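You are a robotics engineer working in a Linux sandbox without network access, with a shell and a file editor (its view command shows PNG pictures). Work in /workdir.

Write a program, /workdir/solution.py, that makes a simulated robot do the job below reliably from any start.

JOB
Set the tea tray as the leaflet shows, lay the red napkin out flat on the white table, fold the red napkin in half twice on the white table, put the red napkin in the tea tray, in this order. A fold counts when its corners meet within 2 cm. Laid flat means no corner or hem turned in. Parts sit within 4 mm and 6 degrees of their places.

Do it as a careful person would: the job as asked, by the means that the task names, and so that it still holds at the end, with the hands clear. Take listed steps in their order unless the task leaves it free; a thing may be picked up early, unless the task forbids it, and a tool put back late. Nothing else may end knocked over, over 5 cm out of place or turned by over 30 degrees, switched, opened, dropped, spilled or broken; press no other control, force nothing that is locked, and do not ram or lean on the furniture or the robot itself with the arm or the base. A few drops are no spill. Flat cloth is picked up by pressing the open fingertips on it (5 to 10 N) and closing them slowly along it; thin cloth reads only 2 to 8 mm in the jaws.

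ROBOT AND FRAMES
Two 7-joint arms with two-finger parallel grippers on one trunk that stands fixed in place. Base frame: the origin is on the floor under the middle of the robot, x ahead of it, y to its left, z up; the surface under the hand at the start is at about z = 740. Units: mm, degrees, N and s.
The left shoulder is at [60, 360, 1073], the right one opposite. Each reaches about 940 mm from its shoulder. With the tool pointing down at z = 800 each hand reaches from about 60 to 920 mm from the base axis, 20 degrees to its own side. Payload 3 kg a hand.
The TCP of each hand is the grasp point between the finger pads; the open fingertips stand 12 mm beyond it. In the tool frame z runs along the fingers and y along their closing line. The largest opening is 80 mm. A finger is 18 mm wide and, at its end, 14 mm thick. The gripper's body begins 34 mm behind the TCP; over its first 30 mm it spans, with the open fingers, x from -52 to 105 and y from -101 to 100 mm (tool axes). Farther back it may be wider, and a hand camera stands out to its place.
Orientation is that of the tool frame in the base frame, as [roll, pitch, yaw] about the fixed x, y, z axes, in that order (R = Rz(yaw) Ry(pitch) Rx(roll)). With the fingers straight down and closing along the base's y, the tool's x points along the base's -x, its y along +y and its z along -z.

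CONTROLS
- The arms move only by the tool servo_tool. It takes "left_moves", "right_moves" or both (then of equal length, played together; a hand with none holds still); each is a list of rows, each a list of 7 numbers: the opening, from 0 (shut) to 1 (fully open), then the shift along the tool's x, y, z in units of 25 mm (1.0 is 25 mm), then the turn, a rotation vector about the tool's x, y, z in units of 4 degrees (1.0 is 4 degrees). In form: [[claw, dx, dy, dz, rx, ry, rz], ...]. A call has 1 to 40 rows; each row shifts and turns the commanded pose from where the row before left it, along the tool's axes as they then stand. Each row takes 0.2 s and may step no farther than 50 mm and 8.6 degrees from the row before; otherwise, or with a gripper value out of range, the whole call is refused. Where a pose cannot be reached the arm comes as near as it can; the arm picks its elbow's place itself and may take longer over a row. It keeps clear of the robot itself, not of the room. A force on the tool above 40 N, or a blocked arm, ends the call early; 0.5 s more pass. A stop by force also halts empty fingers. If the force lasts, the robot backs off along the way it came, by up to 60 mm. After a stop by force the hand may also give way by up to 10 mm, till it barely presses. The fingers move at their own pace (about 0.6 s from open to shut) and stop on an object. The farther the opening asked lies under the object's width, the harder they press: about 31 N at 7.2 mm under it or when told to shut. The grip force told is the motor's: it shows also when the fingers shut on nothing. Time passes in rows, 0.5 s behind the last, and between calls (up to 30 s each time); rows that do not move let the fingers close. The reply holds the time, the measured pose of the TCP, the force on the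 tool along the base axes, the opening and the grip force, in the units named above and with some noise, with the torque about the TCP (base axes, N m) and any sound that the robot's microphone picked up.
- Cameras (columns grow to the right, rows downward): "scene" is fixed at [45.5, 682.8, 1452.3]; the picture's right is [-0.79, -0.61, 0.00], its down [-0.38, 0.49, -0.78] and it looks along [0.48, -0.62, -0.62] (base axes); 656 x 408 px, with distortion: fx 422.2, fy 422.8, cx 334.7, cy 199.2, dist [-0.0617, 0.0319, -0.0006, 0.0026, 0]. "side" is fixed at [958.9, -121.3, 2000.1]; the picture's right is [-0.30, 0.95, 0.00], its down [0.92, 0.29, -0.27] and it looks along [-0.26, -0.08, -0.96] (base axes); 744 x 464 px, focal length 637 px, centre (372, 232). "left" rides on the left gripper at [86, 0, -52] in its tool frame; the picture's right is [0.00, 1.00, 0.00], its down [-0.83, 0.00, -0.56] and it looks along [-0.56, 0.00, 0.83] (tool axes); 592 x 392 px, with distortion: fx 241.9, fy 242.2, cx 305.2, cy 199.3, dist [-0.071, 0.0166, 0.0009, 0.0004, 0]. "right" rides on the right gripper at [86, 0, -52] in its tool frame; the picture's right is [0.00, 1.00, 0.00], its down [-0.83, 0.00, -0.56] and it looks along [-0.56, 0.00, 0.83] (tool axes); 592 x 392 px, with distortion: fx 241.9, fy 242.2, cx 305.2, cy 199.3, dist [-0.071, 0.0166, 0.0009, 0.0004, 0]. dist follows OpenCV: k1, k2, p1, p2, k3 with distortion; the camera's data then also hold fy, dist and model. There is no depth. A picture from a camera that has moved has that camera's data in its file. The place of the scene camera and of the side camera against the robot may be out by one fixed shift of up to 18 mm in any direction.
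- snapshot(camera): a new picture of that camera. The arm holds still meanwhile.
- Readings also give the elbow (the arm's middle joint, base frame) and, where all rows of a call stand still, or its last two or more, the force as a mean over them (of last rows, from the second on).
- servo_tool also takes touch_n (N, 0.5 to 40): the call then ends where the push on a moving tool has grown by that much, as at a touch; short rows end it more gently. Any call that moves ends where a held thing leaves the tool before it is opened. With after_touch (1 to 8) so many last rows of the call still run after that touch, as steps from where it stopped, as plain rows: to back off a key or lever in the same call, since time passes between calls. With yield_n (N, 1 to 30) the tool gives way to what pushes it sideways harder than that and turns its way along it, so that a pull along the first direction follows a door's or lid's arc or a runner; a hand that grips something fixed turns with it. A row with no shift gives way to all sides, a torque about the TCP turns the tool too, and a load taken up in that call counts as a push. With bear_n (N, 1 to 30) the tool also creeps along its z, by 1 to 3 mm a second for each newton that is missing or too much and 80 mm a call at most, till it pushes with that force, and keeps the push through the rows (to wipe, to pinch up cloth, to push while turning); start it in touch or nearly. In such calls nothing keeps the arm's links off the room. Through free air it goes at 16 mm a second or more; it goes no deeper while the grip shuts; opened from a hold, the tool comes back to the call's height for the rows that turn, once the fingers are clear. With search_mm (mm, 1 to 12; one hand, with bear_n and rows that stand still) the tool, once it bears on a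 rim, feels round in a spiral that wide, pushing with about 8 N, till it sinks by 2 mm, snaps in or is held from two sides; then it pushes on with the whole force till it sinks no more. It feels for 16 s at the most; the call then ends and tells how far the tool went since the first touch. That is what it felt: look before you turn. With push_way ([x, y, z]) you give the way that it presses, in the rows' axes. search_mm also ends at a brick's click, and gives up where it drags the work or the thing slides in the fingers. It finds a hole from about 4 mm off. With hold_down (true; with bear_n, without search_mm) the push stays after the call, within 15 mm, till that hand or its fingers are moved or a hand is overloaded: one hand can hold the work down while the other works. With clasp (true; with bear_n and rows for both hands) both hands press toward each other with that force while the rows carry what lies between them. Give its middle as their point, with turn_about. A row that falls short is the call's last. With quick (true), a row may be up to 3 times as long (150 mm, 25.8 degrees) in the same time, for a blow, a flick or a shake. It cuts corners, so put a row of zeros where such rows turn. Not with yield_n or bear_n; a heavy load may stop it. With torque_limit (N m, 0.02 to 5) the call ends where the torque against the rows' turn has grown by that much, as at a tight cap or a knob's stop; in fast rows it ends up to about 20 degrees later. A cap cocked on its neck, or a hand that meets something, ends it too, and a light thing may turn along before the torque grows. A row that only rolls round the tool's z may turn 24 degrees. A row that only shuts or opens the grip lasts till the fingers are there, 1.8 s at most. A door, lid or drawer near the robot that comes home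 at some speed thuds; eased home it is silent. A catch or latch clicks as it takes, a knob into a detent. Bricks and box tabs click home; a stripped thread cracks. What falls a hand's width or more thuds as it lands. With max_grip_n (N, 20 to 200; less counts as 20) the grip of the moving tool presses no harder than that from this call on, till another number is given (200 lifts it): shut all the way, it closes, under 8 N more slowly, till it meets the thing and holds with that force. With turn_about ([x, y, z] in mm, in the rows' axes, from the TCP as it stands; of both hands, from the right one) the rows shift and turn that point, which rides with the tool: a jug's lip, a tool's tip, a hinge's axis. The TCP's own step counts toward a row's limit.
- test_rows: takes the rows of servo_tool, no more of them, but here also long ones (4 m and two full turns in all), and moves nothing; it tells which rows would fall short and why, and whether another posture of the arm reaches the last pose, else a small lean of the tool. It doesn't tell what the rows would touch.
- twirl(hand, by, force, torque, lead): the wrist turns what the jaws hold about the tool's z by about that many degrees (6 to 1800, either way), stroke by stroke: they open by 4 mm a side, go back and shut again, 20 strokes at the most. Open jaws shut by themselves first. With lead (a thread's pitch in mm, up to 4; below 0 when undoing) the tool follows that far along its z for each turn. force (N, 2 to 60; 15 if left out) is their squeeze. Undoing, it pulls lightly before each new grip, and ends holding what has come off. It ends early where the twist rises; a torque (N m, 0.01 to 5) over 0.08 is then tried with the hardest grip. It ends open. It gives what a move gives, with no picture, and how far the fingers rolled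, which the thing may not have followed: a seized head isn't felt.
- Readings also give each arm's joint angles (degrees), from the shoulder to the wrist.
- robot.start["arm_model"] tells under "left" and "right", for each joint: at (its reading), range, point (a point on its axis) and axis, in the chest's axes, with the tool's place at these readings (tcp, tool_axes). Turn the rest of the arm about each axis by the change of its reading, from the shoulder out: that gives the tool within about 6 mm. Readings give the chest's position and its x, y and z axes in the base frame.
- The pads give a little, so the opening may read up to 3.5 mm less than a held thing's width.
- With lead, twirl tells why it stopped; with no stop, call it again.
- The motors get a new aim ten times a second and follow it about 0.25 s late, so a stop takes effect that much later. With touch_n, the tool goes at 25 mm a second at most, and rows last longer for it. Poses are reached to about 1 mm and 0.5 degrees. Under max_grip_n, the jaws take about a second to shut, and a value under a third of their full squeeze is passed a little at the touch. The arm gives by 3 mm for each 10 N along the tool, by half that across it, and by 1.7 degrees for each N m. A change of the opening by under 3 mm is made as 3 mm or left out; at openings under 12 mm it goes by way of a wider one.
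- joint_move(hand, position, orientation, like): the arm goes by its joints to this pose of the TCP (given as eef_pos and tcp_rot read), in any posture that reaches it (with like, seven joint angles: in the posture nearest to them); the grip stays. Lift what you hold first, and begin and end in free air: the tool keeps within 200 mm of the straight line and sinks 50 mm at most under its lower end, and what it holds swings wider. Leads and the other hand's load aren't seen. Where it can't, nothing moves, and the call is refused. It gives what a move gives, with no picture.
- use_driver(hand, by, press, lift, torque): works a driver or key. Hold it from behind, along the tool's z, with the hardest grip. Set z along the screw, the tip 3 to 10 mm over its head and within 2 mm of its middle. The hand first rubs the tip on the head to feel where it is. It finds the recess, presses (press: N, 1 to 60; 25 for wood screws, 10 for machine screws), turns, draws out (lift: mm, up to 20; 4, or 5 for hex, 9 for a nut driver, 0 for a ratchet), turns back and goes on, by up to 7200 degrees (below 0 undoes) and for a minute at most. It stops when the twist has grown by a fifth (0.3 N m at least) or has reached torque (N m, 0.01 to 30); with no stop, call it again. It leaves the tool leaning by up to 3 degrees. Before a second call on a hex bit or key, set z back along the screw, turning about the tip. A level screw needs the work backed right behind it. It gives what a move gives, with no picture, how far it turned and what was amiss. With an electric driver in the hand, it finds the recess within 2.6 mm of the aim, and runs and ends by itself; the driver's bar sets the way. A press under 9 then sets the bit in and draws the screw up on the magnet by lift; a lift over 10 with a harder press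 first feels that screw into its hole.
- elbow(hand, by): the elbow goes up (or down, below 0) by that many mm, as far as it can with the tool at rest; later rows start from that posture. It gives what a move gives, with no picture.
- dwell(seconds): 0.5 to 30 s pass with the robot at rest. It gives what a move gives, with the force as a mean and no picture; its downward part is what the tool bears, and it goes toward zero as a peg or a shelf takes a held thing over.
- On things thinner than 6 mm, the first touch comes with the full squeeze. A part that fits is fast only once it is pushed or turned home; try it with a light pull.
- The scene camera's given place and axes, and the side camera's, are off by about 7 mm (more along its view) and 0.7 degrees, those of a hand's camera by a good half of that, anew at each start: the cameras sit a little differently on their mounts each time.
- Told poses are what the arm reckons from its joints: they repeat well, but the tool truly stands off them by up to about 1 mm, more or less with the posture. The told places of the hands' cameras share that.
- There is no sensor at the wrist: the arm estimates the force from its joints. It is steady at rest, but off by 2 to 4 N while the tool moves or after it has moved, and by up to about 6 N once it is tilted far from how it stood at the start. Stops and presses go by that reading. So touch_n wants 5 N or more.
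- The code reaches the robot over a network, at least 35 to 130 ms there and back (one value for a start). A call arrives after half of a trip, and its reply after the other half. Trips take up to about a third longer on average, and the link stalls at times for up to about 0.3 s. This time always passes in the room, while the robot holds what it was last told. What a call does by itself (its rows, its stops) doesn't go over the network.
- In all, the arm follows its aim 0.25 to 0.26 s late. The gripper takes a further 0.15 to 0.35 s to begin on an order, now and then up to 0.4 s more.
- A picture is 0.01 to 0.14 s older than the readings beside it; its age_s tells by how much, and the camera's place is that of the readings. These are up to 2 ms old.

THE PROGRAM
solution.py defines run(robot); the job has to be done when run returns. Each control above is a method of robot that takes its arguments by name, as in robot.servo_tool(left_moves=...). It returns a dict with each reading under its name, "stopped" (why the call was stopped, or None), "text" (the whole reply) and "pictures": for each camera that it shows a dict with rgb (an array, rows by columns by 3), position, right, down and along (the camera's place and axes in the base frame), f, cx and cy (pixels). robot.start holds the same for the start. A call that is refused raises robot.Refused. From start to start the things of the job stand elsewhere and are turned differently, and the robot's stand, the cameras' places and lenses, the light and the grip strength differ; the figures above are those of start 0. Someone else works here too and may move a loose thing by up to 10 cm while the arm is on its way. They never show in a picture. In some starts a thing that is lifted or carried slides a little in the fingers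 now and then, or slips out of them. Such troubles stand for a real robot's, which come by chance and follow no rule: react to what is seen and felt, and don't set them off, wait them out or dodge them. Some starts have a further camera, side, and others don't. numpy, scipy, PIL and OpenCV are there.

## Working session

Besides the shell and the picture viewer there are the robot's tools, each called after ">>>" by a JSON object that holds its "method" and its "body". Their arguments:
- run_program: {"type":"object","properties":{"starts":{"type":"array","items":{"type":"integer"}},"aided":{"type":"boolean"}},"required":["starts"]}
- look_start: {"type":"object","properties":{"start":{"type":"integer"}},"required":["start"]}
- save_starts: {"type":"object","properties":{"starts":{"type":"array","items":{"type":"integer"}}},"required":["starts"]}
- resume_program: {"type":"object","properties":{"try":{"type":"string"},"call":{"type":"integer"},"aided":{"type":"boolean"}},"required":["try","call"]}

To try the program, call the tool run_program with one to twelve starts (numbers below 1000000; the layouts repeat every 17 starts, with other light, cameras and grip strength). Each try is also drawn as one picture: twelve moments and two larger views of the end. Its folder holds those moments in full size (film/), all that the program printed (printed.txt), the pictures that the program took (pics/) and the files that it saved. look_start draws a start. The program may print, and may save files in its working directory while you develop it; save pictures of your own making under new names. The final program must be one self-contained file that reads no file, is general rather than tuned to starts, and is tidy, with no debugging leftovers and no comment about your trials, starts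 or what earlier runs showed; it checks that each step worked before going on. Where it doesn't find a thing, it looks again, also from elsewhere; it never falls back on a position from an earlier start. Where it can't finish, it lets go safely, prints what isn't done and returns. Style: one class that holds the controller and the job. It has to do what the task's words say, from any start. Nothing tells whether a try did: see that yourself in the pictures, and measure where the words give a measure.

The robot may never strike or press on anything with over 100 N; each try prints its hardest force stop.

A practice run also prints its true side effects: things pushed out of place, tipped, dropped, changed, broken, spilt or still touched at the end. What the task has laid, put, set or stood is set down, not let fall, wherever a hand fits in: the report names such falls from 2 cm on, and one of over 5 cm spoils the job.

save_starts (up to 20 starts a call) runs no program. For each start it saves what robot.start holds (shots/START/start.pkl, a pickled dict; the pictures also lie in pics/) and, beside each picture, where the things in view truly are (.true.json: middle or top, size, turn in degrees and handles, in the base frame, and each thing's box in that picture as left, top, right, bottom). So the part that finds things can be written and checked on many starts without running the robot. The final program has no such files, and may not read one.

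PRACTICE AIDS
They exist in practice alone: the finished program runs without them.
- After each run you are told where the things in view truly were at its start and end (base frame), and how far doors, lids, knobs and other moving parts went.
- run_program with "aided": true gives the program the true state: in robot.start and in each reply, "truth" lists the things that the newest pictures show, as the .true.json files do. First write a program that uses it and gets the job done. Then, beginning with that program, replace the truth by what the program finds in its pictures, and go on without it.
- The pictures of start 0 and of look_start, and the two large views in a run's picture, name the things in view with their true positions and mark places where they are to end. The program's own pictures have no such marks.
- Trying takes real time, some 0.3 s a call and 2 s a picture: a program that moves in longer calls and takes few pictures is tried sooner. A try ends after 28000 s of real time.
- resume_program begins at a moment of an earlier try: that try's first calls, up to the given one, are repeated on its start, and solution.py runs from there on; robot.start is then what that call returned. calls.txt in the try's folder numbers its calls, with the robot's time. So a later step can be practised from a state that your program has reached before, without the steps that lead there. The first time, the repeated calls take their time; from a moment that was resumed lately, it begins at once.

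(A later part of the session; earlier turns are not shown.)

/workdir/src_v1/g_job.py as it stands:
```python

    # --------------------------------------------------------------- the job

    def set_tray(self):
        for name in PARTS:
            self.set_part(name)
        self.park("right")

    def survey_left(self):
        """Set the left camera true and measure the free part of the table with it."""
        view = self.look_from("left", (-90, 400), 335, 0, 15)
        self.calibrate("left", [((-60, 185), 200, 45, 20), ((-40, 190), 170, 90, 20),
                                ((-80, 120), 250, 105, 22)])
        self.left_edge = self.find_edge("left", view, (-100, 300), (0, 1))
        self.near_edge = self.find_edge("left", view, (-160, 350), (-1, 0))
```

```bash
cd /workdir && cat src/f_fold.py src/g_job.py
```

```text
    def pat(self, hand, napkin, corners, level):
        """Pat those corners that are within reach down to a level, so that none stands up."""
        for corner in corners:
            spot = at(corner + unit(napkin["centre"] - corner) * 10, level)
            for tilt in (0, 12, -12, 25):
                pose = tool(0, tilt)
                low = spot - pose[:, 2] * (TOUCH - TABLE) + [0, 0, abs(tilt) / 6]
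                if self.strain(hand, low + [0, 0, 30], pose) == 0:
                    if self.fly(hand, low + [0, 0, 40], pose, 0.0):
                        self.go(hand, (low, None, None), step=10, rest=0, touch_n=8)
                        self.go(hand, (low + [0, 0, 40], None, None), step=10, rest=0)
                    break

    # --------------------------------------------------------------- folding

    def has_cloth(self, hand):
        return 0.8 < self.opening(hand) < 14

    def hem_middles(self, napkin):
        """Middles of the left and right hems, from two opposite views in which the camera's errors cancel."""
        middles, frame = [], axes(napkin["yaw"])
        for yaw in (90, -90):
            seen = self.see_napkin("left", napkin["centre"], yaw)
            for halfway in (seen["corners"][[1, 0]] + seen["corners"][[2, 3]]) / 2:
                local = (seen["outline"] - halfway) @ frame.T
                middles.append(halfway + frame[1] * np.median(local[np.all(np.abs(local) < [20, 60], axis=1), 1]))
        return np.mean([middles[:2], middles[2:]], axis=0)

    def first_fold(self, napkin):
        """Pinch the middles of two opposite hems, lift, and lay the two halves down together."""
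        along, across = axes(napkin["yaw"])
        grips = dict(zip(HANDS, self.hem_middles(napkin) + along * 1.5 + np.outer([-9, 9], across)))
        poses = {"left": tool(napkin["yaw"] - 90), "right": tool(napkin["yaw"] + 90)}
        self.grips = grips

        def both(*points, **options):
            return self.move({hand: [(at(grips[hand] + along * shift, TOUCH + height), poses[hand], None)
                                     for shift, height in points] for hand in HANDS}, **options)

        if not all(self.fly(hand, at(grips[hand], TOUCH + 35), poses[hand], 0.5) for hand in HANDS):
            raise RuntimeError("the napkin's hems are out of reach")
        both((0, 7.5), rest=0)
        self.move({hand: [(None, None, None), (None, None, 0.0)] for hand in HANDS},
                  least=[7, 6], rest=3, bear_n=7)
        if all(map(self.has_cloth, HANDS)):
            both((0, 5), (0, 5), (0, 35), least=[1, 2, 4], rest=0)
            self.tent()
            hang, ahead = NAPKIN / 2 - 15, max(0.0, 520 - napkin["centre"][0])
            if both((0, 60), (0, hang + 50), (35 + ahead, hang + 50), (35 + ahead, hang + 25), step=20):
                both((ahead + 20, hang), (ahead - 25, 0.72 * hang), (ahead - 0.8 * hang, 25),
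                     (ahead - hang, 8), step=15)
        self.move({hand: [(None, None, 0.4), (None, None, None),
                          (self.position(hand) + [0, 0, 70], None, None)] for hand in HANDS},
                  least=[1, 2, 4], rest=0)

    def pad_pose(self, tip, way, lean, yaw, width=0.0):
        """Pose with the rear fingertip at tip and the hand leaning toward the level direction way."""
        leaning = turn(np.cross([0, 0, 1], at(way, 0)), lean)
        return tip + leaning @ at(way * width / 2, TOUCH - TABLE), leaning @ tool(yaw), width / 80

    def end_of(self, napkin, sign):
        """Middle of the napkin's far (sign 1) or near (sign -1) end."""
        along, across = frame = axes(napkin["yaw"])
        local = (napkin["outline"] - napkin["centre"]) @ frame.T * [sign, 1]
        hem = local[(local[:, 0] > 0) & (np.abs(local[:, 1]) < 30), 0]
        sides = local[np.abs(local[:, 0] - np.median(hem) + 25) < 15, 1]
        return napkin["centre"] + along * sign * np.median(hem) + across * (sides.min() + sides.max()) / 2

    def hang_over_edge(self, hand, napkin, y, yaw, overhang):
        """Slide the napkin till its near end (at yaw 0) or corner (at yaw 45) is past the table's edge.

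        Gives the napkin as it then lies, and that end or corner.
        """
        for attempt in range(5):
            end = napkin["outline"][napkin["outline"][:, 0].argmin()] if yaw else self.end_of(napkin, -1)
            goal = np.array([self.near_edge - overhang + (napkin["centre"] - end)[0], y])
            spin = wrap(yaw - napkin["yaw"], 90)
            if np.all(np.abs(napkin["centre"] - goal) < [4, 15]) and abs(spin) < (4 if yaw else 2.5):
                return napkin, end
            self.slide(hand, napkin["centre"], goal, spin)
            napkin = self.see_napkin(hand, goal)
        raise RuntimeError("the napkin does not slide to the table's edge")

    def scoop(self, hand, end, push):
        """Raise an overhanging end with one pad, pushing it in a little, and shut on its faces.

        Gives the fingertips' place, or None if the jaws stayed empty.
        """
        ahead, yaw, wide = np.array([1.0, 0.0]), 90 if hand == "right" else -90, 79.0
        hinge = self.near_edge + 9
        hems = np.array([[hinge - (hinge - end[0]) * np.cos(angle) + inward, end[1],
                          TABLE + 1 + (hinge - end[0]) * np.sin(angle)]
                         for angle, inward in zip(np.radians(np.linspace(0, 55, 7)), np.linspace(push, 4, 7))])
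        above, beside = (self.pad_pose(at(end - [7, 0], TABLE + z), ahead, -12, yaw, wide) for z in (45, -2))

        def pose(tip, width=wide):
            return self.pad_pose(tip, ahead, lean, yaw, width)

        if not self.fly(hand, *above, clear=TABLE + 130):
            raise RuntimeError("the table's edge is out of reach")
        for lean in (-32, -28, -23):
            arc = hems - turn("y", lean) @ [0, 0, 23]
            way = [beside, pose(arc[0] - [push + 3, 0, 0]), *map(pose, arc)]
            if self.in_reach(hand, way):
                break
        self.go(hand, *way, step=6, rest=1)
        widths, rise = np.linspace(wide, 0, 11), np.array([6.0, 0, 8])
        self.go(hand, *[pose(arc[-1] + rise * i / 12, widths[max(0, i - 2)])[:2] + (widths[min(i, 10)] / 80,)
                        for i in range(1, 13)], step=6)
        if self.has_cloth(hand):
            return arc[-1] + rise
        self.go(hand, pose(arc[-1] + [-10, 0, 15]), pose(arc[-1] + [-20, 0, 80]), least=4)
        return None

    def let_down(self, hand, tip, way, yaw):
        """Lean forward, open the front finger away from the held hem so that it sinks flat, and rise."""
        self.go(hand, self.pad_pose(tip + [0, 0, 2], way, 20, yaw), least=6)
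        self.go(hand, (None, None, 0.2), rest=4)
        self.go(hand, self.pad_pose(tip + [0, 0, 10], way, 12, yaw, 56), least=6, rest=4)
        self.go(hand, self.pad_pose(tip + [0, 0, 70], way, 0, yaw, 56), least=3, rest=0)

    def second_fold(self, hand, strip):
        """Take the strip's near end at the table's edge and carry it over onto the far end.

        The strip is first drawn taut. Where its far end then lies tells how deep the hem is in the jaws.
        The hand leans back all the way, so that the free corners trail and are not tucked under.
        """
        ahead, yaw, along = np.array([1.0, 0.0]), 90 if hand == "right" else -90, axes(strip["yaw"])[0]
        far, start = self.end_of(strip, 1), self.scoop(hand, self.end_of(strip, -1), 3)
        if start is None:
            return
        start = start - at(along * 12, 0)
        self.go(hand, self.pad_pose(start, ahead, -20, yaw), step=4)

        def arch(goal, shares):
            heights = np.interp(shares, [0, 0.2, 0.65, 1], [start[2], TABLE + 65, TABLE + 65, TABLE + 24])
            leans = np.interp(shares, [0, 0.15, 0.7, 1], [-20, -25, -25, -14])
            return [self.pad_pose(at(start[:2] + (goal - start[:2]) * share, z), ahead, lean, yaw)
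                    for share, z, lean in zip(shares, heights, leans)]

        self.go(hand, *arch(far - along * 45, np.linspace(0, 0.6, 10)[1:]), step=20)
        outline = self.red_outline(self.look(hand), far)[0]
        local = np.empty((0, 2)) if outline is None else (outline - far) @ axes(strip["yaw"]).T
        hem = local[(np.abs(local[:, 0] + 18) < 28) & (np.abs(local[:, 1]) < 30), 0]
        drawn = -np.median(hem) if len(hem) > 20 else 16.0
        goal = far - along * (drawn + 31) + axes(strip["yaw"])[1] * 4
        self.dbg = (drawn, drawn - (self.end_of(strip, -1) - start[:2]) @ along, len(hem), goal)
        self.go(hand, *arch(goal, np.linspace(0.6, 1, 8)[1:]), step=20)
        self.let_down(hand, at(goal, TABLE + 14), ahead, yaw)

    def carry_to_tray(self, corner):
        """Take the folded napkin by its loose corners and lay it down on the free part of the tray."""
        start = self.scoop("right", corner, 8)
        if start is None:
            return
        back, way, yaw, hang = np.array([-1.0, 0.0]), unit([-1.0, 1.0]) @ axes(self.tray[2]), 45 + self.tray[2], 195.0
        goal = at(self.on_tray([0, 55]) + way * 78, TRAY_FLOOR + 14)

        def over(behind, above, lean):
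            return self.pad_pose(goal + at(-way * behind, above), way, lean, yaw)

        self.go("right", self.pad_pose(start + [30, 0, 70], back, 10, 90),
                self.pad_pose(at(start + [90, 0, 0], TABLE + hang + 55), back, 0, 90),
                over(hang + 15, hang + 30, 0), step=15)
        self.go("right", *[over(behind * hang, above * hang, lean) for behind, above, lean in (
            (1.0, 0.9, 0), (0.75, 0.65, 4), (0.45, 0.37, 8), (0.2, 0.13, 10), (0, 0, 12))], step=12)
        self.let_down("right", goal, way, yaw)

    # --------------------------------------------------------------- the job

    def set_tray(self):
        self.survey()
        for name in PARTS:
            self.set_part(name)
        self.park("right")

    def survey_left(self):
        """Set the left camera true and measure the free part of the table with it."""
        view = self.look_from("left", (-90, 400), 335, 0, 15)
        self.calibrate("left", [((-60, 185), 200, 45, 20), ((-40, 190), 170, 90, 20),
                                ((-80, 120), 250, 105, 22)])
        self.left_edge = self.find_edge("left", view, (-100, 300), (0, 1))
        self.near_edge = self.find_edge("left", view, (-160, 350), (-1, 0))

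    def edge_work(self):
        """The hand that reaches the whole strip when it lies at the near edge, and where along the edge."""
        y = self.tray[1] + 285
        if np.linalg.norm([self.near_edge + 297, y] - SHOULDER["right"]) < 760:
            return "right", y
        return "left", max(y, 110.0)

    def lay_out(self):
        self.survey_left()
        self.napkin = self.lay_flat(self.see_napkin("left", self.work_spot()))

    def fold_once(self):
        for attempt in range(3):
            self.first_fold(self.napkin)
            self.park("right")
            self.napkin = self.see_napkin("left", self.work_spot())
            if self.napkin["size"][0] < 0.6 * NAPKIN:
                return
            self.napkin = self.lay_flat(self.napkin)
        raise RuntimeError("the first fold does not take")

    def fold_twice(self):
        hand, y = self.edge_work()
        if hand == "right":
            self.park("left")
        spot = np.array([self.near_edge + NAPKIN / 2 + 25, max(y, self.napkin["centre"][1])])
        self.slide(hand, self.napkin["centre"], spot, 90 - self.napkin["yaw"])
        self.napkin = self.see_napkin(hand, spot)
        for attempt in range(3):
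            strip = self.hang_over_edge(hand, self.napkin, y, 0, self.over)[0]
            self.second_fold(hand, strip)
            self.napkin = self.see_napkin(hand, strip["centre"] + [70, 0])
            if self.napkin["size"][0] < 0.9 * NAPKIN:
                break
        self.pat(hand, self.napkin, self.napkin["corners"][2:3], TABLE + 5)
        self.napkin = self.see_napkin(hand, self.napkin["centre"])

    def put_away(self):
        hand, y = self.edge_work()
        spot = np.array([self.near_edge + 125, y + 25])
        self.slide(hand, self.napkin["centre"], spot, 135 - self.napkin["yaw"])
        corner = self.hang_over_edge(hand, self.see_napkin(hand, spot), y, 45, 28)[1]
        self.park("left")
        self.carry_to_tray(corner)
        self.napkin = self.see_napkin("right", self.on_tray([-20, 48]))
        self.pat("right", self.napkin, self.napkin["corners"][1:2], TRAY_FLOOR + 4)
        self.napkin = self.see_napkin("right", self.on_tray([-20, 48]))
        self.park("right")
```

```bash
cd /workdir && cat src/c_tray.py src/d_parts.py
```

```text
    def edges(self, view, tint, points, outward, reach):
        """Near each point of an outline, where a tint falls off most sharply toward the outside.

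        Gives the pixels, the directions across and the sharpness, which is 0 out of sight.
        """
        uv = self.project(view, points)
        along = unit(self.project(view, points + np.cross([0, 0, 1], outward)) - uv)
        across = along[:, ::-1] * [-1, 1]
        steps = np.arange(-reach - 3, reach + 3.01, 0.25)
        spots = (uv[:, None] + steps[:, None] * across[:, None]).astype(np.float32)
        image = view["rgb"] @ np.float32(tint)
        values = sum(cv2.remap(image, spots + np.float32(k * along[:, None]), None, cv2.INTER_LINEAR)
                     for k in (-1, 0, 1)) / 3
        fall = -4 * gaussian_filter1d(values, 3, axis=1, order=1)
        rows, best = np.arange(len(uv)), 12 + fall[:, 12:-12].argmax(axis=1)
        before, peak, after = (fall[rows, best + k] for k in (-1, 0, 1))
        offset = steps[best] + np.clip((before - after) / (before - 2 * peak + after - 1e-9) / 8, -0.2, 0.2)
        found = self.in_sight(view, uv) & (peak >= before) & (peak >= after)
        return uv + offset[:, None] * across, across, peak * found

    # ------------------------------------------------ the tray and the table

    def on_tray(self, offset):
        return self.tray[:2] + np.asarray(offset, float) @ axes(self.tray[2])

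    def spot_tray(self, view):
        """Rough place and turn of the tray: a wooden oblong with a rim of something else, or None."""
        wood = (view["warm"] > 0.12) & (view["yellow"] > 0.8 * view["warm"] - 0.03) & (view["yellow"] < 0.9)
        seen = np.nan_to_num(self.plan(view, wood * 2.0 - 1, TABLE_BOX, TRAY_RIM, 4.0))
        cells = np.stack(np.meshgrid(*[np.arange(-260, 261, 4.0)] * 2, indexing="ij"), axis=-1)
        best, place = 0.9, None
        for yaw in range(-30, 31, 3):
            out = (np.abs(cells @ axes(yaw).T) - TRAY_HALF).max(axis=-1)
            inner, border = (out < 0) & (out > -40), (out > 0) & (out < 24)
            score = cv2.filter2D(seen, -1, np.float32(inner / inner.sum() - border / border.sum()),
                                 borderType=cv2.BORDER_CONSTANT)
            if score.max() > best:
                cell = np.array(np.unravel_index(score.argmax(), score.shape))
                best, place = score.max(), np.append(cell * 4.0 + TABLE_BOX[::2], yaw)
        return place

    def tray_rim(self, tray):
        """Points on the outside of the tray's rim, and the outward direction at each."""
        points, outward = [], []
        for k, sign in ((0, 1), (0, -1), (1, 1), (1, -1)):
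            for shift in np.arange(18 - TRAY_HALF[1 - k], TRAY_HALF[1 - k] - 17, 8.0):
                points.append(np.roll([sign * TRAY_HALF[k], shift], k))
                outward.append(np.roll([sign, 0.0], k))
        points, outward = np.array(points) @ axes(tray[2]) + tray[:2], np.array(outward) @ axes(tray[2])
        return np.insert(points, 2, TRAY_RIM, axis=1), np.insert(outward, 2, 0, axis=1)

    def fit_tray(self, views, move_tray=True, move_camera=False):
        """Fit the tray's place, the camera's mount, or both, to the rim; True if the rim fits."""
        hand = views[0]["hand"]
        start = np.concatenate([self.tray, self.mount[hand]])
        play = np.concatenate([np.full(3, 100 if move_tray else 1e-3),
                               np.repeat([3, 0.4], 3) if move_camera else np.full(6, 1e-3)])
        fit = start
        for reach in (14, 6, 3, 2):
            points, outward = self.tray_rim(fit[:3])
            found = []
            for view in views:
                pixels, across, sharpness = self.edges(view, (1, 0, -1), points, outward, reach)
                inside = np.sum((view["place"] - points) * outward, axis=1) < 0
                found.append((view, pixels, across, (sharpness > 0.025) & inside))

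            def misses(values):
                rim = self.tray_rim(values[:3])[0]
                return np.concatenate([
                    np.sum((self.project(view, rim, values[3:]) - pixels) * across, axis=1)[good]
                    for view, pixels, across, good in found] + [0.3 * (values - start) / play])

            fit = least_squares(misses, fit, loss="cauchy", f_scale=reach / 6).x
            self.mount[hand] = fit[3:]
        if np.sum(np.abs(misses(fit)[:-9]) < 0.7) < 40 * len(views):
            self.mount[hand] = start[3:]
            return False
        self.tray = fit[:3]
        return True

    def table_edge(self, view, inside, way):
        """Coordinate of the table's edge that lies from the point inside along an axis, or None."""
        way = np.array(way, float)
        aside = np.linspace(-150, 150, 31)[:, None] * np.abs(way[::-1])
        steps = np.arange(0, 400, 0.5)
        points = np.insert(inside + aside[:, None] + steps[:, None] * way, 2, TABLE, axis=2)
        light = self.sample(view, view["rgb"].min(axis=2), points)
        drop = np.median(np.nan_to_num(-gaussian_filter1d(light, 3, axis=1, order=1)), axis=0)
        return (inside + way * steps[drop.argmax()]) @ np.abs(way) if drop.max() > 0.008 else None
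    def look_from(self, hand, offset, height, yaw, tilt):
        """A picture from a place over the tray."""
        self.fly(hand, at(self.on_tray(offset), TABLE + height), tool(yaw, tilt), 1.0, clear=TABLE + 150)
        return self.look(hand)

    def follow_tray(self, view):
        """Take the tray's place from a view if it has moved; False if the tray does not show."""
        before = self.tray
        if before is None or not self.fit_tray([view]):
            self.tray = self.spot_tray(view)
            if self.tray is None or not self.fit_tray([view]):
                self.tray = before
                return False
        if before is not None and np.all(np.abs(self.tray - before) < [1.5, 1.5, 0.5]):
            self.tray = before
        return True

    def find_tray(self):
        """Look over the table from high up until the tray shows."""
        for x, y, yaw in ((560, -200, 0), (620, -320, 0), (480, -100, 0), (600, 0, -20), (500, -400, 20)):
            self.fly("right", np.array([x, y, TABLE + 360]), tool(yaw, 22), 1.0, clear=TABLE + 200)
            if self.follow_tray(self.look("right")):
                return
        raise RuntimeError("the tray cannot be found")

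    def calibrate(self, hand, poses):
        """Set a hand's camera true on the tray's rim; gives the views that were taken for it."""
        for attempt in range(3):
            views = [self.look_from(hand, *pose) for pose in poses]
            if self.fit_tray(views, move_tray=hand == "right", move_camera=True):
                return views
            self.park(hand)
            self.find_tray()
            self.park("right")
        raise RuntimeError("the tray's rim does not show clearly")

    def find_edge(self, hand, view, offset, way):
        """The table's edge, from a place beside the tray outward; looks closer if it does not show."""
        for step in range(4):
            edge = self.table_edge(view, self.on_tray(offset), way)
            if edge is not None:
                return edge
            view = self.look_from(hand, np.array(offset) + np.array(way) * 60 * step, 280, 0, 20)
        raise RuntimeError("the table's edge cannot be found")

    def survey(self):
        """Find the tray, the table's edges and the parts."""
        self.park("left")
        self.find_tray()
        views = self.calibrate("right", [((-20, -100), 170, -60, 15), ((-10, -70), 180, 0, 25),
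                                         ((-10, -60), 180, 90, 20), ((-130, -140), 240, 0, 20),
                                         ((-130, 120), 240, 0, 20)])
        self.wall = self.find_edge("right", views[3], (0, -230), (0, -1))
        self.near_edge = self.find_edge("right", views[4], (-160, 120), (-1, 0))
        self.note_parts(views[3:])


    # ------------------------------------------------------ seeing the parts

    def silhouette(self, view, name, foot):
        """Points on the outline of an upright part, from its foot, and the outward direction at each."""
        radii, heights = np.array(PARTS[name]["profile"], float).T
        levels = np.union1d(heights, np.arange(0, heights[-1], 4.0))
        radii = np.interp(levels, heights, radii)
        angles = np.radians(np.arange(0, 360, 4.0))
        outward = np.tile(np.stack([np.cos(angles), np.sin(angles), 0 * angles], axis=1), (len(levels), 1))
        points = outward * np.repeat(radii, len(angles))[:, None]
        points[:, 2] = np.repeat(levels, len(angles))
        rays = self.camera(view)[0] - foot - points
        passing = points[:, None, :2] + (rays[:, :2] / rays[:, 2:])[:, None] * (levels - points[:, 2:])[..., None]
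        free = (np.linalg.norm(passing, axis=2) - radii).min(axis=1) > -0.1
        points, outward = points[free], outward[free]
        apart = np.unique(np.round(self.project(view, points + foot) / 2), axis=0, return_index=True)[1]
        return points[apart], outward[apart]

    def likeness(self, view, name):
        """How well each pixel matches a part's colour: 1 fully, 0 not, -1 like a rival part."""
        warm, yellow = view["warm"], view["yellow"]
        blue = np.clip((-warm - yellow - 0.1) / 0.2, 0, 1)
        ochre = np.clip((yellow - 1.8 * warm) / 0.1, 0, 1) * (warm > 0.06) * (yellow > 0.2)
        if name == "tea glass":
            return np.clip((yellow - warm - 0.05) / 0.12, 0, 1) * (warm < 0.08) * (yellow > 0)
        if name == "tea infuser":
            grey = (np.abs(warm) < 0.15) & (np.abs(yellow - 0.1) < 0.25)
            light = view["rgb"].mean(axis=2)
            return np.clip((0.6 - light) / 0.35, 0, 1) * grey - np.maximum(blue, ochre) * (light > 0.2)
        return ochre if name == "milk jug" else blue

    def ground(self, point):
        """Height of the surface at a place, or None off the table's open part."""
        local = axes(self.tray[2]) @ (point[:2] - self.tray[:2])
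        if point[0] < self.near_edge or local[0] > TRAY_HALF[0] + 10 or point[1] < self.wall:
            return None
        return TRAY_FLOOR if np.all(np.abs(local) < TRAY_HALF) else TABLE

    def spot_part(self, view, name, around, reach):
        """Scores and feet of the places within reach at which the part's colour fills its outline best."""
        colour, (top_radius, height) = np.float32(self.likeness(view, name)), PARTS[name]["profile"][-1]
        for other, foot in self.feet.items():
            if other != name and (foot - view["place"]) @ view["axes"][2] > 80:
                outline = self.project(view, foot + self.silhouette(view, other, foot)[0])
                cv2.fillConvexPoly(colour, cv2.convexHull(np.int32(outline.round())), 0.0)
        shifts = np.stack(np.meshgrid(*[np.arange(-18, 19, 3.0)] * 2, [0.0]), axis=-1).reshape(-1, 1, 3)
        span = np.arange(-39 * (reach // 39), reach + 1, 39.0)
        spots = []
        for place in np.stack(np.meshgrid(around[0] + span, around[1] + span), axis=-1).reshape(-1, 2):
            if self.ground(place) is None:
                continue
            cell = at(place, self.ground(place))
            if np.sum(self.sample(view, colour, cell + 2 * shifts + [0, 0, height / 2]) > 0.5) < 3:
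                continue
            points, outward = self.silhouette(view, name, cell)
            wall, beside, mouth = (
                self.sample(view, colour, cell + shifts + offsets)
                for offsets in (points - 1.7 * outward, points + 3.5 * outward,
                                outward * top_radius * 0.6 + [0, 0, height]))
            wall, mouth = np.nan_to_num(wall).mean(axis=1), np.nan_to_num(mouth, nan=0.3).mean(axis=1)
            score = wall - 0.6 * mouth if name in ("sugar pot", "milk jug") else (wall + mouth) / 2
            score = score - np.nan_to_num(beside, nan=0.2).clip(0, 1).mean(axis=1)
            spots.append((score.max(), cell + shifts[score.argmax(), 0]))
        return sorted(spots, key=lambda spot: -spot[0])[:3]

    def fit_part(self, view, name, foot):
        """Fit an upright part's outline to the picture; gives its foot and the share that fits."""
        fit = np.append(foot[:2], 0.0)
        for reach in (6, 3, 2):
            points, outward = self.silhouette(view, name, at(fit, foot[2]))
            pixels, across, sharpness = self.edges(
                view, PARTS[name]["tint"], at(fit, foot[2]) + points, outward, reach)
            weight = np.clip(sharpness / 0.03, 0, 1)

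            def misses(values):
                uv = self.project(view, at(values, foot[2]) + points + values[2] * outward)
                return np.append(np.sum((uv - pixels) * across, axis=1) * weight, 1.5 * values[2])

            fit = least_squares(misses, fit, loss="cauchy", f_scale=reach / 4).x
        fitting = (np.abs(misses(fit)[:-1]) < weight) & (weight > 0.3)
        shown = self.in_sight(view, pixels).sum()
        return at(fit, foot[2]), fitting.sum() / max(shown, 0.7 * len(points))

    def find_part(self, views, name, around, reach):
        """The foot of a part that stands upright within reach of a place, or None."""
        best, found = 0.17, None
        for view in views:
            for score, foot in self.spot_part(view, name, around, reach):
                if score > best:
                    foot, share = self.fit_part(view, name, foot)
                    if share > 0.35 and score * share > best:
                        best, found = score * share, foot
        return found
```

```bash
cd /workdir && cat src/d_set.py src/e_flat.py
```

```text
    def note_parts(self, views, near_only=False):
        """Note where the loose parts stand in these views; gives the names of those that show."""
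        shown = []
        for name in ("milk jug", "sugar pot", "sugar pot lid", "tea glass", "tea infuser"):
            if name not in self.done and (name in self.feet or not near_only):
                around, reach = (self.feet[name], 160) if near_only else (self.tray, 520)
                foot = self.find_part(views, name, around, reach)
                if foot is not None:
                    self.feet[name] = foot
                    shown.append(name)
        return shown

    def search_part(self, name):
        """Look over the table from several places until a part shows."""
        self.feet.pop(name, None)
        for offset in ((-130, -140), (-130, 120), (-190, -260), (-190, 0), (-130, 260), (0, -130), (0, 100)):
            view = self.look_from("right", offset, 240, 0, 20)
            self.follow_tray(view)
            if name in self.note_parts([view]):
                return
        raise RuntimeError(f"the {name} cannot be found standing")

    # ------------------------------------------------------ setting the tray

    def seat(self, name):
        """Where a part's foot belongs: in its ring, or on the part that already stands there."""
        ring = PARTS[name]["ring"]
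        return at(self.on_tray([ring, RING_ROW]) + self.off_ring.get(ring, 0.0), TABLE + PARTS[name]["seat"])

    def clearance(self, name, position, orientation):
        """Least distance from the open right hand to the wall and to the parts other than this one."""
        angles = np.radians(np.arange(0, 360, 20))
        circle = np.stack([np.cos(angles), np.sin(angles), 0 * angles], axis=1)
        points = [[position[0] + x, self.wall, position[2] + 60] for x in range(-150, 151, 15)]
        for other, foot in self.feet.items():
            if other != name:
                points += [p for radius, z in PARTS[other]["profile"] for p in foot + circle * radius + [0, 0, z]]
        local = ((np.array(points) - position) @ orientation)[:, None]
        outside = np.maximum(HAND_BOXES[:, 0] - local, local - HAND_BOXES[:, 1])
        return (np.linalg.norm(outside.clip(0), axis=2) + outside.max(axis=2).clip(max=0)).min()

    def grip_angles(self, name):
        """The yaw and tilt at which the hand reaches a part and has room round it."""
        usual, position = PARTS[name]["tilt"], self.feet[name] + [0, 0, PARTS[name]["grip"]]

        def worth(angles):
            pose = tool(*angles)
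            strain = max(self.strain("right", position + [0, 0, up], pose) for up in (0, 60))
            return (min(self.clearance(name, position, pose), 14) - strain / 2
                    - abs(angles[0]) / 20 - (angles[1] != usual) * (6 + angles[1] / 5))

        return max(((yaw, tilt) for yaw in range(-120, 121, 15) for tilt in (usual, 14, 25)), key=worth)

    def hover(self, name):
        """Bring the open hand over a part, looking and following until it stands right below."""
        part = PARTS[name]
        for attempt in range(7):
            if name not in self.feet:
                self.search_part(name)
            foot, angles = self.feet[name], self.grip_angles(name)
            self.fly("right", foot + [0, 0, max(part["profile"][-1][1] + 45, 105)], tool(*angles),
                     min(1.0, (part["width"] + 30) / 80), clear=TABLE + 150)
            if name not in self.note_parts([self.look("right")], near_only=True):
                del self.feet[name]
            elif np.linalg.norm(self.feet[name] - foot) < 12:
                return angles
        raise RuntimeError(f"the {name} does not show clearly")

    def holds(self, name):
        return abs(self.opening("right") - PARTS[name]["width"] + 1) < 6

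    def release(self, name):
        """Open the right hand and lift it clear of the parts."""
        self.held = None
        self.go("right", (None, None, min(1.0, (PARTS[name]["width"] + 24) / 80)), (None, None, None),
                (at(self.position("right"), TABLE + 160), None, None), least=[2, 2, 4], step=30)

    def take(self, name, pose):
        """Grip the part that stands below the hand; True if the jaws hold it."""
        grip = self.feet[name] + [0, 0, PARTS[name]["grip"]]
        above = self.feet[name] + [0, 0, PARTS[name]["profile"][-1][1] + 20]
        if (self.go("right", (at(grip, self.position("right")[2]), None, None), (above, pose, None), rest=0)
                and self.go("right", (grip, pose, None), step=5, touch_n=8)
                and self.reached("right", grip, pose)):
            self.go("right", (None, None, 0.0), rest=1)
            self.held = name
        return self.held is not None and self.holds(name)

    def way_round(self, name, start, goal):
        """A place to pass on the way so that a part carried low keeps off the others, or None."""
        others = np.array([foot[:2] for other, foot in self.feet.items() if other != name]).reshape(-1, 2)
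        room = np.minimum(80, np.linalg.norm(others - np.array([start, goal])[:, None], axis=2).min(axis=0) - 1)
        share = np.linspace(0, 1, 40)[:, None]
        places = [(start + goal) / 2] + [self.on_tray((x, y)) for x in range(-200, 61, 20)
                                         for y in range(-320, 301, 20)]
        for via in sorted(places, key=lambda p: np.linalg.norm(p - start) + np.linalg.norm(p - goal)):
            path = np.concatenate([start + share * (via - start), via + share * (goal - via)])
            if np.all(np.linalg.norm(path[:, None] - others, axis=2) > room):
                return via
        return None

    def carry(self, name, goal, pose):
        """Carry the held part low over the table to a place; True if it is still in the hand."""
        start, height = self.position("right")[:2], CARRY + PARTS[name]["grip"]
        via = self.way_round(name, start, goal)
        if via is None:
            via, height = (start + goal) / 2, height + 80
        self.go("right", (at(start, height), None, None), step=12, rest=0)
        if self.holds(name):
            self.go("right", (at(via, height), pose, None), (at(goal, height), None, None), step=18)
        return self.holds(name)

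    def lower(self, name, foot):
        """Lower the held part until it rests; gives how far it stays above the foot's height."""
        rest = foot + [0, 0, PARTS[name]["grip"]]
        self.go("right", (rest - [0, 0, 4], None, None), step=4, touch_n=6)
        self.feet[name] = foot
        return self.position("right")[2] - rest[2]

    def ease_in(self, name):
        """Lower the held part at its place, feeling round if it stops high; gives how high it stays."""
        for shift in ((0, 0), (2.5, 0), (-2.5, 0), (0, 2.5), (0, -2.5), (0, 0)):
            foot, here = self.seat(name) + at(shift, 0), self.position("right")
            level = foot[2] + PARTS[name]["grip"] + 11
            if here[2] < level:
                self.go("right", (at(here, level), None, None), (at(foot, level), None, None), step=5)
            high = self.lower(name, foot)
            if not 4.5 < high < 12:
                break
        return high

    def put_in(self, name):
        """Bring the held part in from the side and lower it; gives how high it stays, or None."""
        part = PARTS[name]
        pose, entry = tool(self.tray[2], part["tilt"]), TABLE + part["entry"] + part["grip"]
        beside = self.on_tray([part["ring"] - 20, RING_ROW + 95])
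        if not self.carry(name, beside, pose):
            return None
        self.follow_tray(self.look("right"))
        way = [(at(beside, entry), None, None), (at(self.seat(name), entry), pose, None)]
        if self.go("right", *way, step=15) and self.holds(name):
            high = self.ease_in(name)
            if high < 12:
                return high
        self.go("right", (at(self.position("right"), entry), None, None), way[0], step=15)
        return None

    def set_aside(self, name, tilt):
        """Stand the held part on a free place of the tray, where it can be gripped anew."""
        def room(place):
            return min([np.linalg.norm(foot - place) for other, foot in self.feet.items() if other != name] + [150])

        place = max((at(self.on_tray((x, y)), TRAY_FLOOR) for y in (20, 70, 120) for x in (-30, 30, -80)), key=room)
        if self.carry(name, place[:2], tool(0, tilt)):
            self.lower(name, place)

    def settle(self, name, high):
        """Whether a part that was put in is seen to sit; one that is askew is set down anew."""
        for attempt in range(4):
            view = self.look("right")
            self.follow_tray(view)
            foot, share = self.fit_part(view, name, self.seat(name))
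            if share < 0.3:
                break
            if high <= 4.5 and np.linalg.norm(foot - self.seat(name)) < 3.5:
                self.off_ring.setdefault(PARTS[name]["ring"], (foot - self.seat(name))[:2])
                return True
            if attempt < 3:
                self.feet[name] = foot
                if self.take(name, tool(self.tray[2], PARTS[name]["tilt"])):
                    high = self.ease_in(name)
                self.release(name)
        return False

    def set_part(self, name):
        """Take a part to its place, again and again until it is seen to sit there."""
        for attempt in range(6):
            yaw, tilt = self.hover(name)
            ready = self.take(name, tool(yaw, tilt)) and tilt == PARTS[name]["tilt"]
            high = self.put_in(name) if ready else None
            if high is None and self.held and self.holds(name):
                self.set_aside(name, tilt)
            self.release(name)
            if high is not None and self.settle(name, high):
                self.done.append(name)
                return
        raise RuntimeError(f"the {name} does not sit in its place")

    # ----------------------------------------------------- seeing the napkin

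    def red_outline(self, view, around, z=TABLE + 1, reach=420.0):
        """Outline of the largest red patch on the plane at z, and whether all of it shows."""
        box = (around[0] - reach, around[0] + reach, around[1] - reach, around[1] + reach)
        score = self.plan(view, view["warm"] - 0.8 * view["yellow"], box, z, 1.5)
        red = cv2.morphologyEx((score > 0.27).astype(np.uint8), cv2.MORPH_OPEN, np.ones((3, 3)))
        patches = cv2.findContours(red, cv2.RETR_EXTERNAL, cv2.CHAIN_APPROX_NONE)[0]
        patch = max(patches, key=cv2.contourArea, default=None)
        if patch is None or cv2.contourArea(patch) < 800:
            return None, False
        cells = patch[:, 0, ::-1]
        unseen = cv2.dilate(np.isnan(score).astype(np.uint8), np.ones((5, 5)), borderValue=1)
        return cells * 1.5 + [box[0], box[2]], not unseen[cells[:, 0], cells[:, 1]].any()

    def shape(self, outline):
        """The rectangle that hugs an outline best, and how far the outline falls back from it."""
        def gaps(yaw):
            local = outline @ axes(yaw).T
            return np.minimum(local - local.min(axis=0), local.max(axis=0) - local).min(axis=1)

        yaw = max(np.arange(-45, 45, 0.5), key=lambda a: np.exp(-gaps(a) / 5).sum())
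        local = outline @ axes(yaw).T
        low, high = local.min(axis=0), local.max(axis=0)
        box = np.array([low, [low[0], high[1]], high, [high[0], low[1]]]) @ axes(yaw)
        outward = np.array([[-1, -1], [-1, 1], [1, 1], [1, -1]])
        return {"outline": outline, "yaw": yaw, "centre": box.mean(axis=0), "size": high - low,
                "gaps": gaps(yaw), "area": cv2.contourArea(outline.astype(np.float32)),
                "corners": outline[np.argmax(local @ outward.T, axis=0)]}

    def see_napkin(self, hand, around, yaw=0.0):
        """Look at the napkin from above, from other places too until all of it shows."""
        for attempt in range(5):
            self.fly(hand, at(around - 25 * axes(yaw)[0], TABLE + 335 + 25 * attempt), tool(yaw, 10), 1.0)
            outline, whole = self.red_outline(self.look(hand), around)
            if whole:
                return self.shape(outline)
            if outline is None:
                around = around + [(-120, 0), (120, -200), (0, 400), (0, -200), (0, 0)][attempt]
            else:
                around = (outline.min(axis=0) + outline.max(axis=0)) / 2
        raise RuntimeError("the napkin cannot be found")

    # ------------------------------------------------------- laying it flat

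    def work_spot(self):
        """Middle of the free part of the table beside the tray."""
        return np.array([self.near_edge + NAPKIN / 2 + 52,
                         (self.tray[1] + TRAY_HALF[1] + self.left_edge) / 2])

    def slide(self, hand, start, goal, spin):
        """Rest the open fingertips on the napkin and slide it over the table."""
        self.fly(hand, at(start, TOUCH + 25), tool(-spin / 2), 0.8)
        self.go(hand, (at(start, TOUCH + 4), None, None), rest=0)
        count = int(max(3, np.linalg.norm(goal - start) / 12, abs(spin) / 4))
        self.go(hand, (None, None, None), (at(goal, self.position(hand)[2]), tool(spin / 2), None),
                least=[5, count], rest=1, bear_n=5)
        self.go(hand, (at(self.position(hand), TOUCH + 50), None, None), rest=0)

    def turned_in(self, napkin, round_number):
        """The place on the outline where the cloth is turned in most and the way out, or None."""
        outline, gaps = napkin["outline"], gaussian_filter1d(napkin["gaps"], 6, mode="wrap")
        lack = NAPKIN - napkin["size"]
        if gaps.max() > max(20, lack.max() / 2):
            i = int(gaps.argmax())
            along = unit(outline[(i + 20) % len(outline)] - outline[i - 20])
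            out = np.array([along[1], -along[0]])
            return outline[i], out * np.sign(out @ (outline[i] - napkin["centre"]))
        if lack.max() < 20:
            return None
        k = int(lack.argmax())
        out = axes(napkin["yaw"])[k] * (1 if round_number // 3 % 2 else -1)
        aside = np.array([out[1], -out[0]]) * (round_number % 3 - 1) * 100
        aim = napkin["centre"] + out * napkin["size"][k] / 2 + aside
        return outline[np.linalg.norm(outline - aim, axis=1).argmin()], out

    def brush(self, spot, out):
        """Roll a fold outward with the fingertips just above the table."""
        far = np.linalg.norm(spot - SHOULDER["left"]) > 740
        yaw = wrap(heading(out), 180, -20)
        pose = tool(yaw, -12 * np.sign(axes(yaw)[0] @ (spot - SHOULDER["left"])) if far else 0)
        height = TOUCH + (5.5 if far else 4.0)
        start, end = spot - out * 45, spot + out * 20
        self.fly("left", at(start, height + 25), pose, 0.4)
        self.go("left", (at(start, height), None, None), (at(end, height), None, None),
                (at(end + out * 8, height + 40), None, None), step=12, rest=0)

    def lay_flat(self, napkin):
        """Brush out whatever is turned in until the napkin is a full square on the work spot."""
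        home = self.work_spot()
        for round_number in range(40):
            fold = self.turned_in(napkin, round_number)
            goal = home - (fold[1] * 20 if fold else 0)
            off = np.linalg.norm(napkin["centre"] - goal)
            if off > (45 if fold else 15) or abs(napkin["yaw"]) > (12 if fold else 4):
                self.slide("left", napkin["centre"], goal, -napkin["yaw"])
            elif fold:
                self.brush(*fold)
            else:
                self.pat("left", napkin, napkin["corners"], TABLE + 1)
                return napkin
            napkin = self.see_napkin("left", home)
        raise RuntimeError("the napkin does not lie flat")
```

```bash
cd /workdir && cat dev/hook.py dev/nap_dev.py dev/st.py; diff <(cat src/[a-g]_*.py dev/hook.py dev/nap_dev.py dev/e38.py) solution.py && echo same
```

```text
import pickle, time
LOG=open('log.txt','w')
def log(*a):
    LOG.write(' '.join(str(np.round(x,1).tolist()) if isinstance(x,(np.ndarray,np.floating)) else str(x) for x in a)+'\n'); LOG.flush()
GLASS={(531,30):0,(505,-33):1,(459,-109):2,(481,-27):3,(372,-89):4,(466,-47):5,(416,10):6,(322,116):7,(434,-35):8,(511,-114):9,(419,82):10,(480,73):11,(501,-24):12,(483,23):13,(481,67):14,(387,93):15,(406,2):16}
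class Spy:
    def __init__(s,r): s.r=r; s.start=r.start; s.Refused=r.Refused; s.T={}; s.pics=[]; s.last=r.start; s.note(r.start); s.n=0; s.tag=''
    def note(s,r):
        for x in r.get('truth') or []: s.T[x['name']+('_top' if 'top' in x else '')]=x
    def __getattr__(s,k):
        def call(**kw):
            r=getattr(s.r,k)(**kw); s.n+=1
            import sys; f=sys._getframe(1); chain=[]
            while f and len(chain)<5: chain.append(f.f_code.co_name); f=f.f_back
            chain=[c for c in chain if c not in('move','go','look','fly','run','<module>','_run_code')]
            if k=='snapshot':
                s.note(r); s.pics.append((kw['camera'],'/'.join(chain)+s.tag,r,{a:b for a,b in s.last.items() if a!='pictures'}))
                with open('log.pks','ab') as o: pickle.dump(s.pics[-1],o)
                log(f'  #{s.n} snap',kw['camera'],len(s.pics)-1,'/'.join(chain))
            elif k=='servo_tool':
                s.last=r
                for h in('left','right'):
                    if h+'_moves' in kw: log(f"  #{s.n} [{r['clock']:.0f}] {'/'.join(chain[:2])} {h} n={len(kw[h+'_moves'])} {r[h+'_eef_pos']} {r[h+'_tcp_rot']} F {r[h+'_contact_force']} open {r[h+'_opening']}",'STOP '+r['stopped'][:110] if r['stopped'] else '')
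                ex=[l[:200] for l in r['text'].split('\n') if not l.startswith(('left_','right_','left joints','right joints','clock','chest','head','stop'))]
                if ex: log('     TEXT',ex)
            elif k in('joint_move','elbow'):
                s.last=r; h=kw['hand']; log(f"  #{s.n} [{r['clock']:.0f}] {k} {'/'.join(chain[:2])} {h} {r[h+'_eef_pos']} {r[h+'_tcp_rot']} J {r[h+'_joint angles']}",'STOP '+r['stopped'][:110] if r['stopped'] else '')
            return r
        return call
import json
class Dev(TeaJob):
    def aided(s): return bool(s.robot.T)
    def see_napkin(s,hand,around,yaw=0.0):
        n=super().see_napkin(hand,around,yaw); s.short(n); return n
    def first_fold(s,n):
        s.G=None; super().first_fold(n)
    def tent(s):
        s.robot.tag=' tent'; s.robot.snapshot(camera='left'); s.robot.snapshot(camera='right'); s.robot.tag=''
    def rel(s,hand,tag):
        s.robot.tag=' '+tag; s.robot.snapshot(camera=hand); s.robot.tag=''
        if s.aided():
            C=np.array(s.robot.T['red napkin']['own_corners']); L=(C-s.position(hand))@s.orientation(hand)
            log('T',tag,hand,'open',s.opening(hand),'lean %.0f'%np.degrees(np.arcsin(s.orientation(hand)[0,2])),' '.join('(%d,%d,%d)'%(l[0],l[1],12-l[2]) for l in L if np.linalg.norm(l)<130))
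    def has_cloth(s,h):
        r=super().has_cloth(h); x=''
        if getattr(s,'G',1) is None and s.aided():
            C=np.array(s.robot.T['red napkin']['own_corners'])[:,:2]; C=C[[np.argmax(C@w) for w in([-1,-1],[-1,1],[1,1],[1,-1])]]; al=unit(C[2]+C[3]-C[0]-C[1]); m=(C[1]+C[2])/2 if h=='left' else (C[0]+C[3])/2
            x='aim %.1f at %.1f'%((s.grips[h]-m)@al,(s.position(h)[:2]-m)@al)
            if h=='right': s.G=1
        elif getattr(s,'G',1): s.rel(h,'scooped')
        log('H',h,s.opening(h),x,'' if r else 'EMPTY'); return r
    def short(s,n):
        x=''
        if 'red napkin' in s.robot.T:
            t=s.robot.T['red napkin']; C=np.array(t['own_corners']); x=str(C[1,:2].astype(int))+' '.join('(%d,%d,%d)'%tuple(c) for c in (C-[*C[1,:2],740]))+f" top {t['top_z']} max {np.linalg.norm(C[:,None]-C,axis=2).max():.0f}"
        log('N',f"c{np.round(n['centre']-s.tray[:2])} yaw {n['yaw']} size {n['size'].round()} gap {n['gaps'].max():.0f} area {n['area']/310**2:.2f} |",x)
    def tf(s,name):
        t=s.robot.T.get(name); return np.array(t['centre'][:2]+[t['foot_top_z'][0]],float) if t else np.full(3,np.nan)
    def hover(s,name):
        p=super().hover(name); log('P hover',name,s.feet[name],'err',s.feet[name]-s.tf(name),p,'clear %.0f'%s.clearance(name,s.feet[name]+[0,0,PARTS[name]['grip']],tool(*p))); return p
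    def take(s,name,p):
        r=super().take(name,p)
        if not r: log('P TAKE FAILED',name)
        return r
    def carry(s,name,*a):
        r=super().carry(name,*a)
        if not r: log('P CARRY FAILED',name)
        return r
    def set_aside(s,name,t): log('P ASIDE',name); return super().set_aside(name,t)
    def second_fold(s,hand,strip):
        s.C=[]; s.keep(); super().second_fold(hand,strip); s.keep(); log('F2 drawn %.1f depth %.1f n %d'%s.dbg[:3],'goal',s.dbg[3],'ends',s.end_of(strip,-1),s.end_of(strip,1))
    def keep(s):
        if s.aided(): log('C',np.array(s.robot.T['red napkin']['own_corners'],int).tolist())
    def search_part(s,name): log('P SEARCH',name); return super().search_part(name)
    def lower(s,name,foot):
        r=super().lower(name,foot)
        if r>4.5: log('P HIGH',name,'%.1f'%r)
        return r
    def settle(s,name,high):
        n=s.robot.n; r=super().settle(name,high); t=s.robot.T.get('tea tray')
        log('P sits',name,r,'high %.1f'%high,'RETAKEN'*(s.robot.n>n+1),'off',s.off_ring.get(PARTS[name]['ring']),*(('true',s.tf(name)-[t['centre'][0]+PARTS[name]['ring'],t['centre'][1]-129,740+PARTS[name]['seat']],s.robot.T[name]['tilt']) if t and name in s.robot.T else ())); return r
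    def note(s,tag):
        t=s.robot.T.get('tea tray')
        log('S',tag,s.robot.n,'tray',s.tray,t and t['centre'],'edges',np.array([s.near_edge or np.nan,s.left_edge or np.nan,s.wall])-s.tray[[0,1,1]],'mount',s.mount['right'],s.mount['left'])
        pickle.dump({k:v for k,v in s.__dict__.items() if k not in('robot','state')},open(f'state_{s.robot.n}.pk','wb'))
    def restore(s,*paths):
        s.robot.snapshot(camera='scene'); t=np.array(s.robot.T["white table_top"]["top"][:2])-[50,93]
        D=min((pickle.load(open('/workdir/runs/'+p+'.pk','rb')) for p in paths),key=lambda d:np.linalg.norm(d['tray'][:2]-t))
        s.__dict__.update(D); s.claw={h:min(1,s.opening(h)/80) for h in HANDS}
    def auto(s,run,tag):
        import glob
        s.robot.snapshot(camera='scene'); here=np.array([s.position(h) for h in HANDS]); best=None
        t=np.array(s.robot.T["white table_top"]["top"][:2])-[50,93]; clock=s.robot.start['clock']
        for d in glob.glob(f'/workdir/runs/{run:03d}_*'):
            for l in open(d+'/log.txt'):
                if l.startswith('S '+tag):
                    k=int(l.split(' tray')[0].split()[-1]); D=pickle.load(open(f'{d}/state_{k}.pk','rb'))
                    e=np.linalg.norm(D['tray'][:2]-t)+abs(json.load(open(glob.glob(d+'/pics/*scene.json')[0]))['f']-s.fx())*100
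                    if best is None or e<best[0]: best=(e,D,d)
        s.__dict__.update(best[1]); s.claw={h:min(1,s.opening(h)/80) for h in HANDS}; log('S restored',best[2][-8:],best[0])
    def fx(s): return s.robot.pics[0][2]['pictures']['scene']['f']
    def now(s,tag,cam='scene'):
        s.robot.snapshot(camera=cam); t=s.robot.T['red napkin']; C=np.array(t['own_corners']); log('C',tag,C.astype(int).tolist(),t['top_z'],'max %.0f'%np.linalg.norm(C[:,None]-C,axis=2).max()); return C
def counter():
    import os
    for i in range(1000):
        try: os.close(os.open(f'/workdir/dev/cnt/{i}',os.O_CREAT|os.O_EXCL)); return i
        except FileExistsError: pass
import sys,glob,re
def f(l): return re.sub(r'.*size \[(\S+), (\S+)\] gap (\d+).*\] ?(\(.*) top (\d+).* max (\d+)',r'\1x\2 g\3 \4 t\5 m\6',re.sub(r'\[ *([\d.]+)\. +([\d.]+)\. *\]',r'[\1, \2]',l.strip())).replace('.0','')
for d in sorted(glob.glob(f'/workdir/runs/{int(sys.argv[1]):03d}_*'),key=lambda d:int(d.split('start')[-1])):
    L=[l for l in open(d+'/log.txt') if re.match(r'(S|N|F2|P|H|T) ',l)]
    print(d.split('start')[-1], [l.strip()[2:40] for l in L if re.search('FAILED|ASIDE|SEARCH|sits.*False|HIGH|RETAKEN|EMPTY|OVER',l)],' '.join(l.strip()[2:].replace('left','L').replace('right','R') for l in L if l[0]=='H'))
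    for k,l in enumerate(L):
        N=[x for x in L[:k] if x[0]=='N']
        if l.startswith('S fold1'): print('  f1',l.split()[2],f(N[-1]))
        if l.startswith('S fold2'): print('  f2',l.split()[2],f(N[-1]),'pre',N[-2].split()[-1],[x[3:24] for x in L[:k] if x[0]=='F'][-1])
        if l.startswith('S end'): print('  end',N[-1].split(' yaw')[0][3:],f(N[-1]),'pre',N[-2].split()[-1],'tip',N[-3].split()[-1])
        if l.startswith('T scooped') and len(sys.argv)>2: print('    ',l.strip()[10:])
same
```

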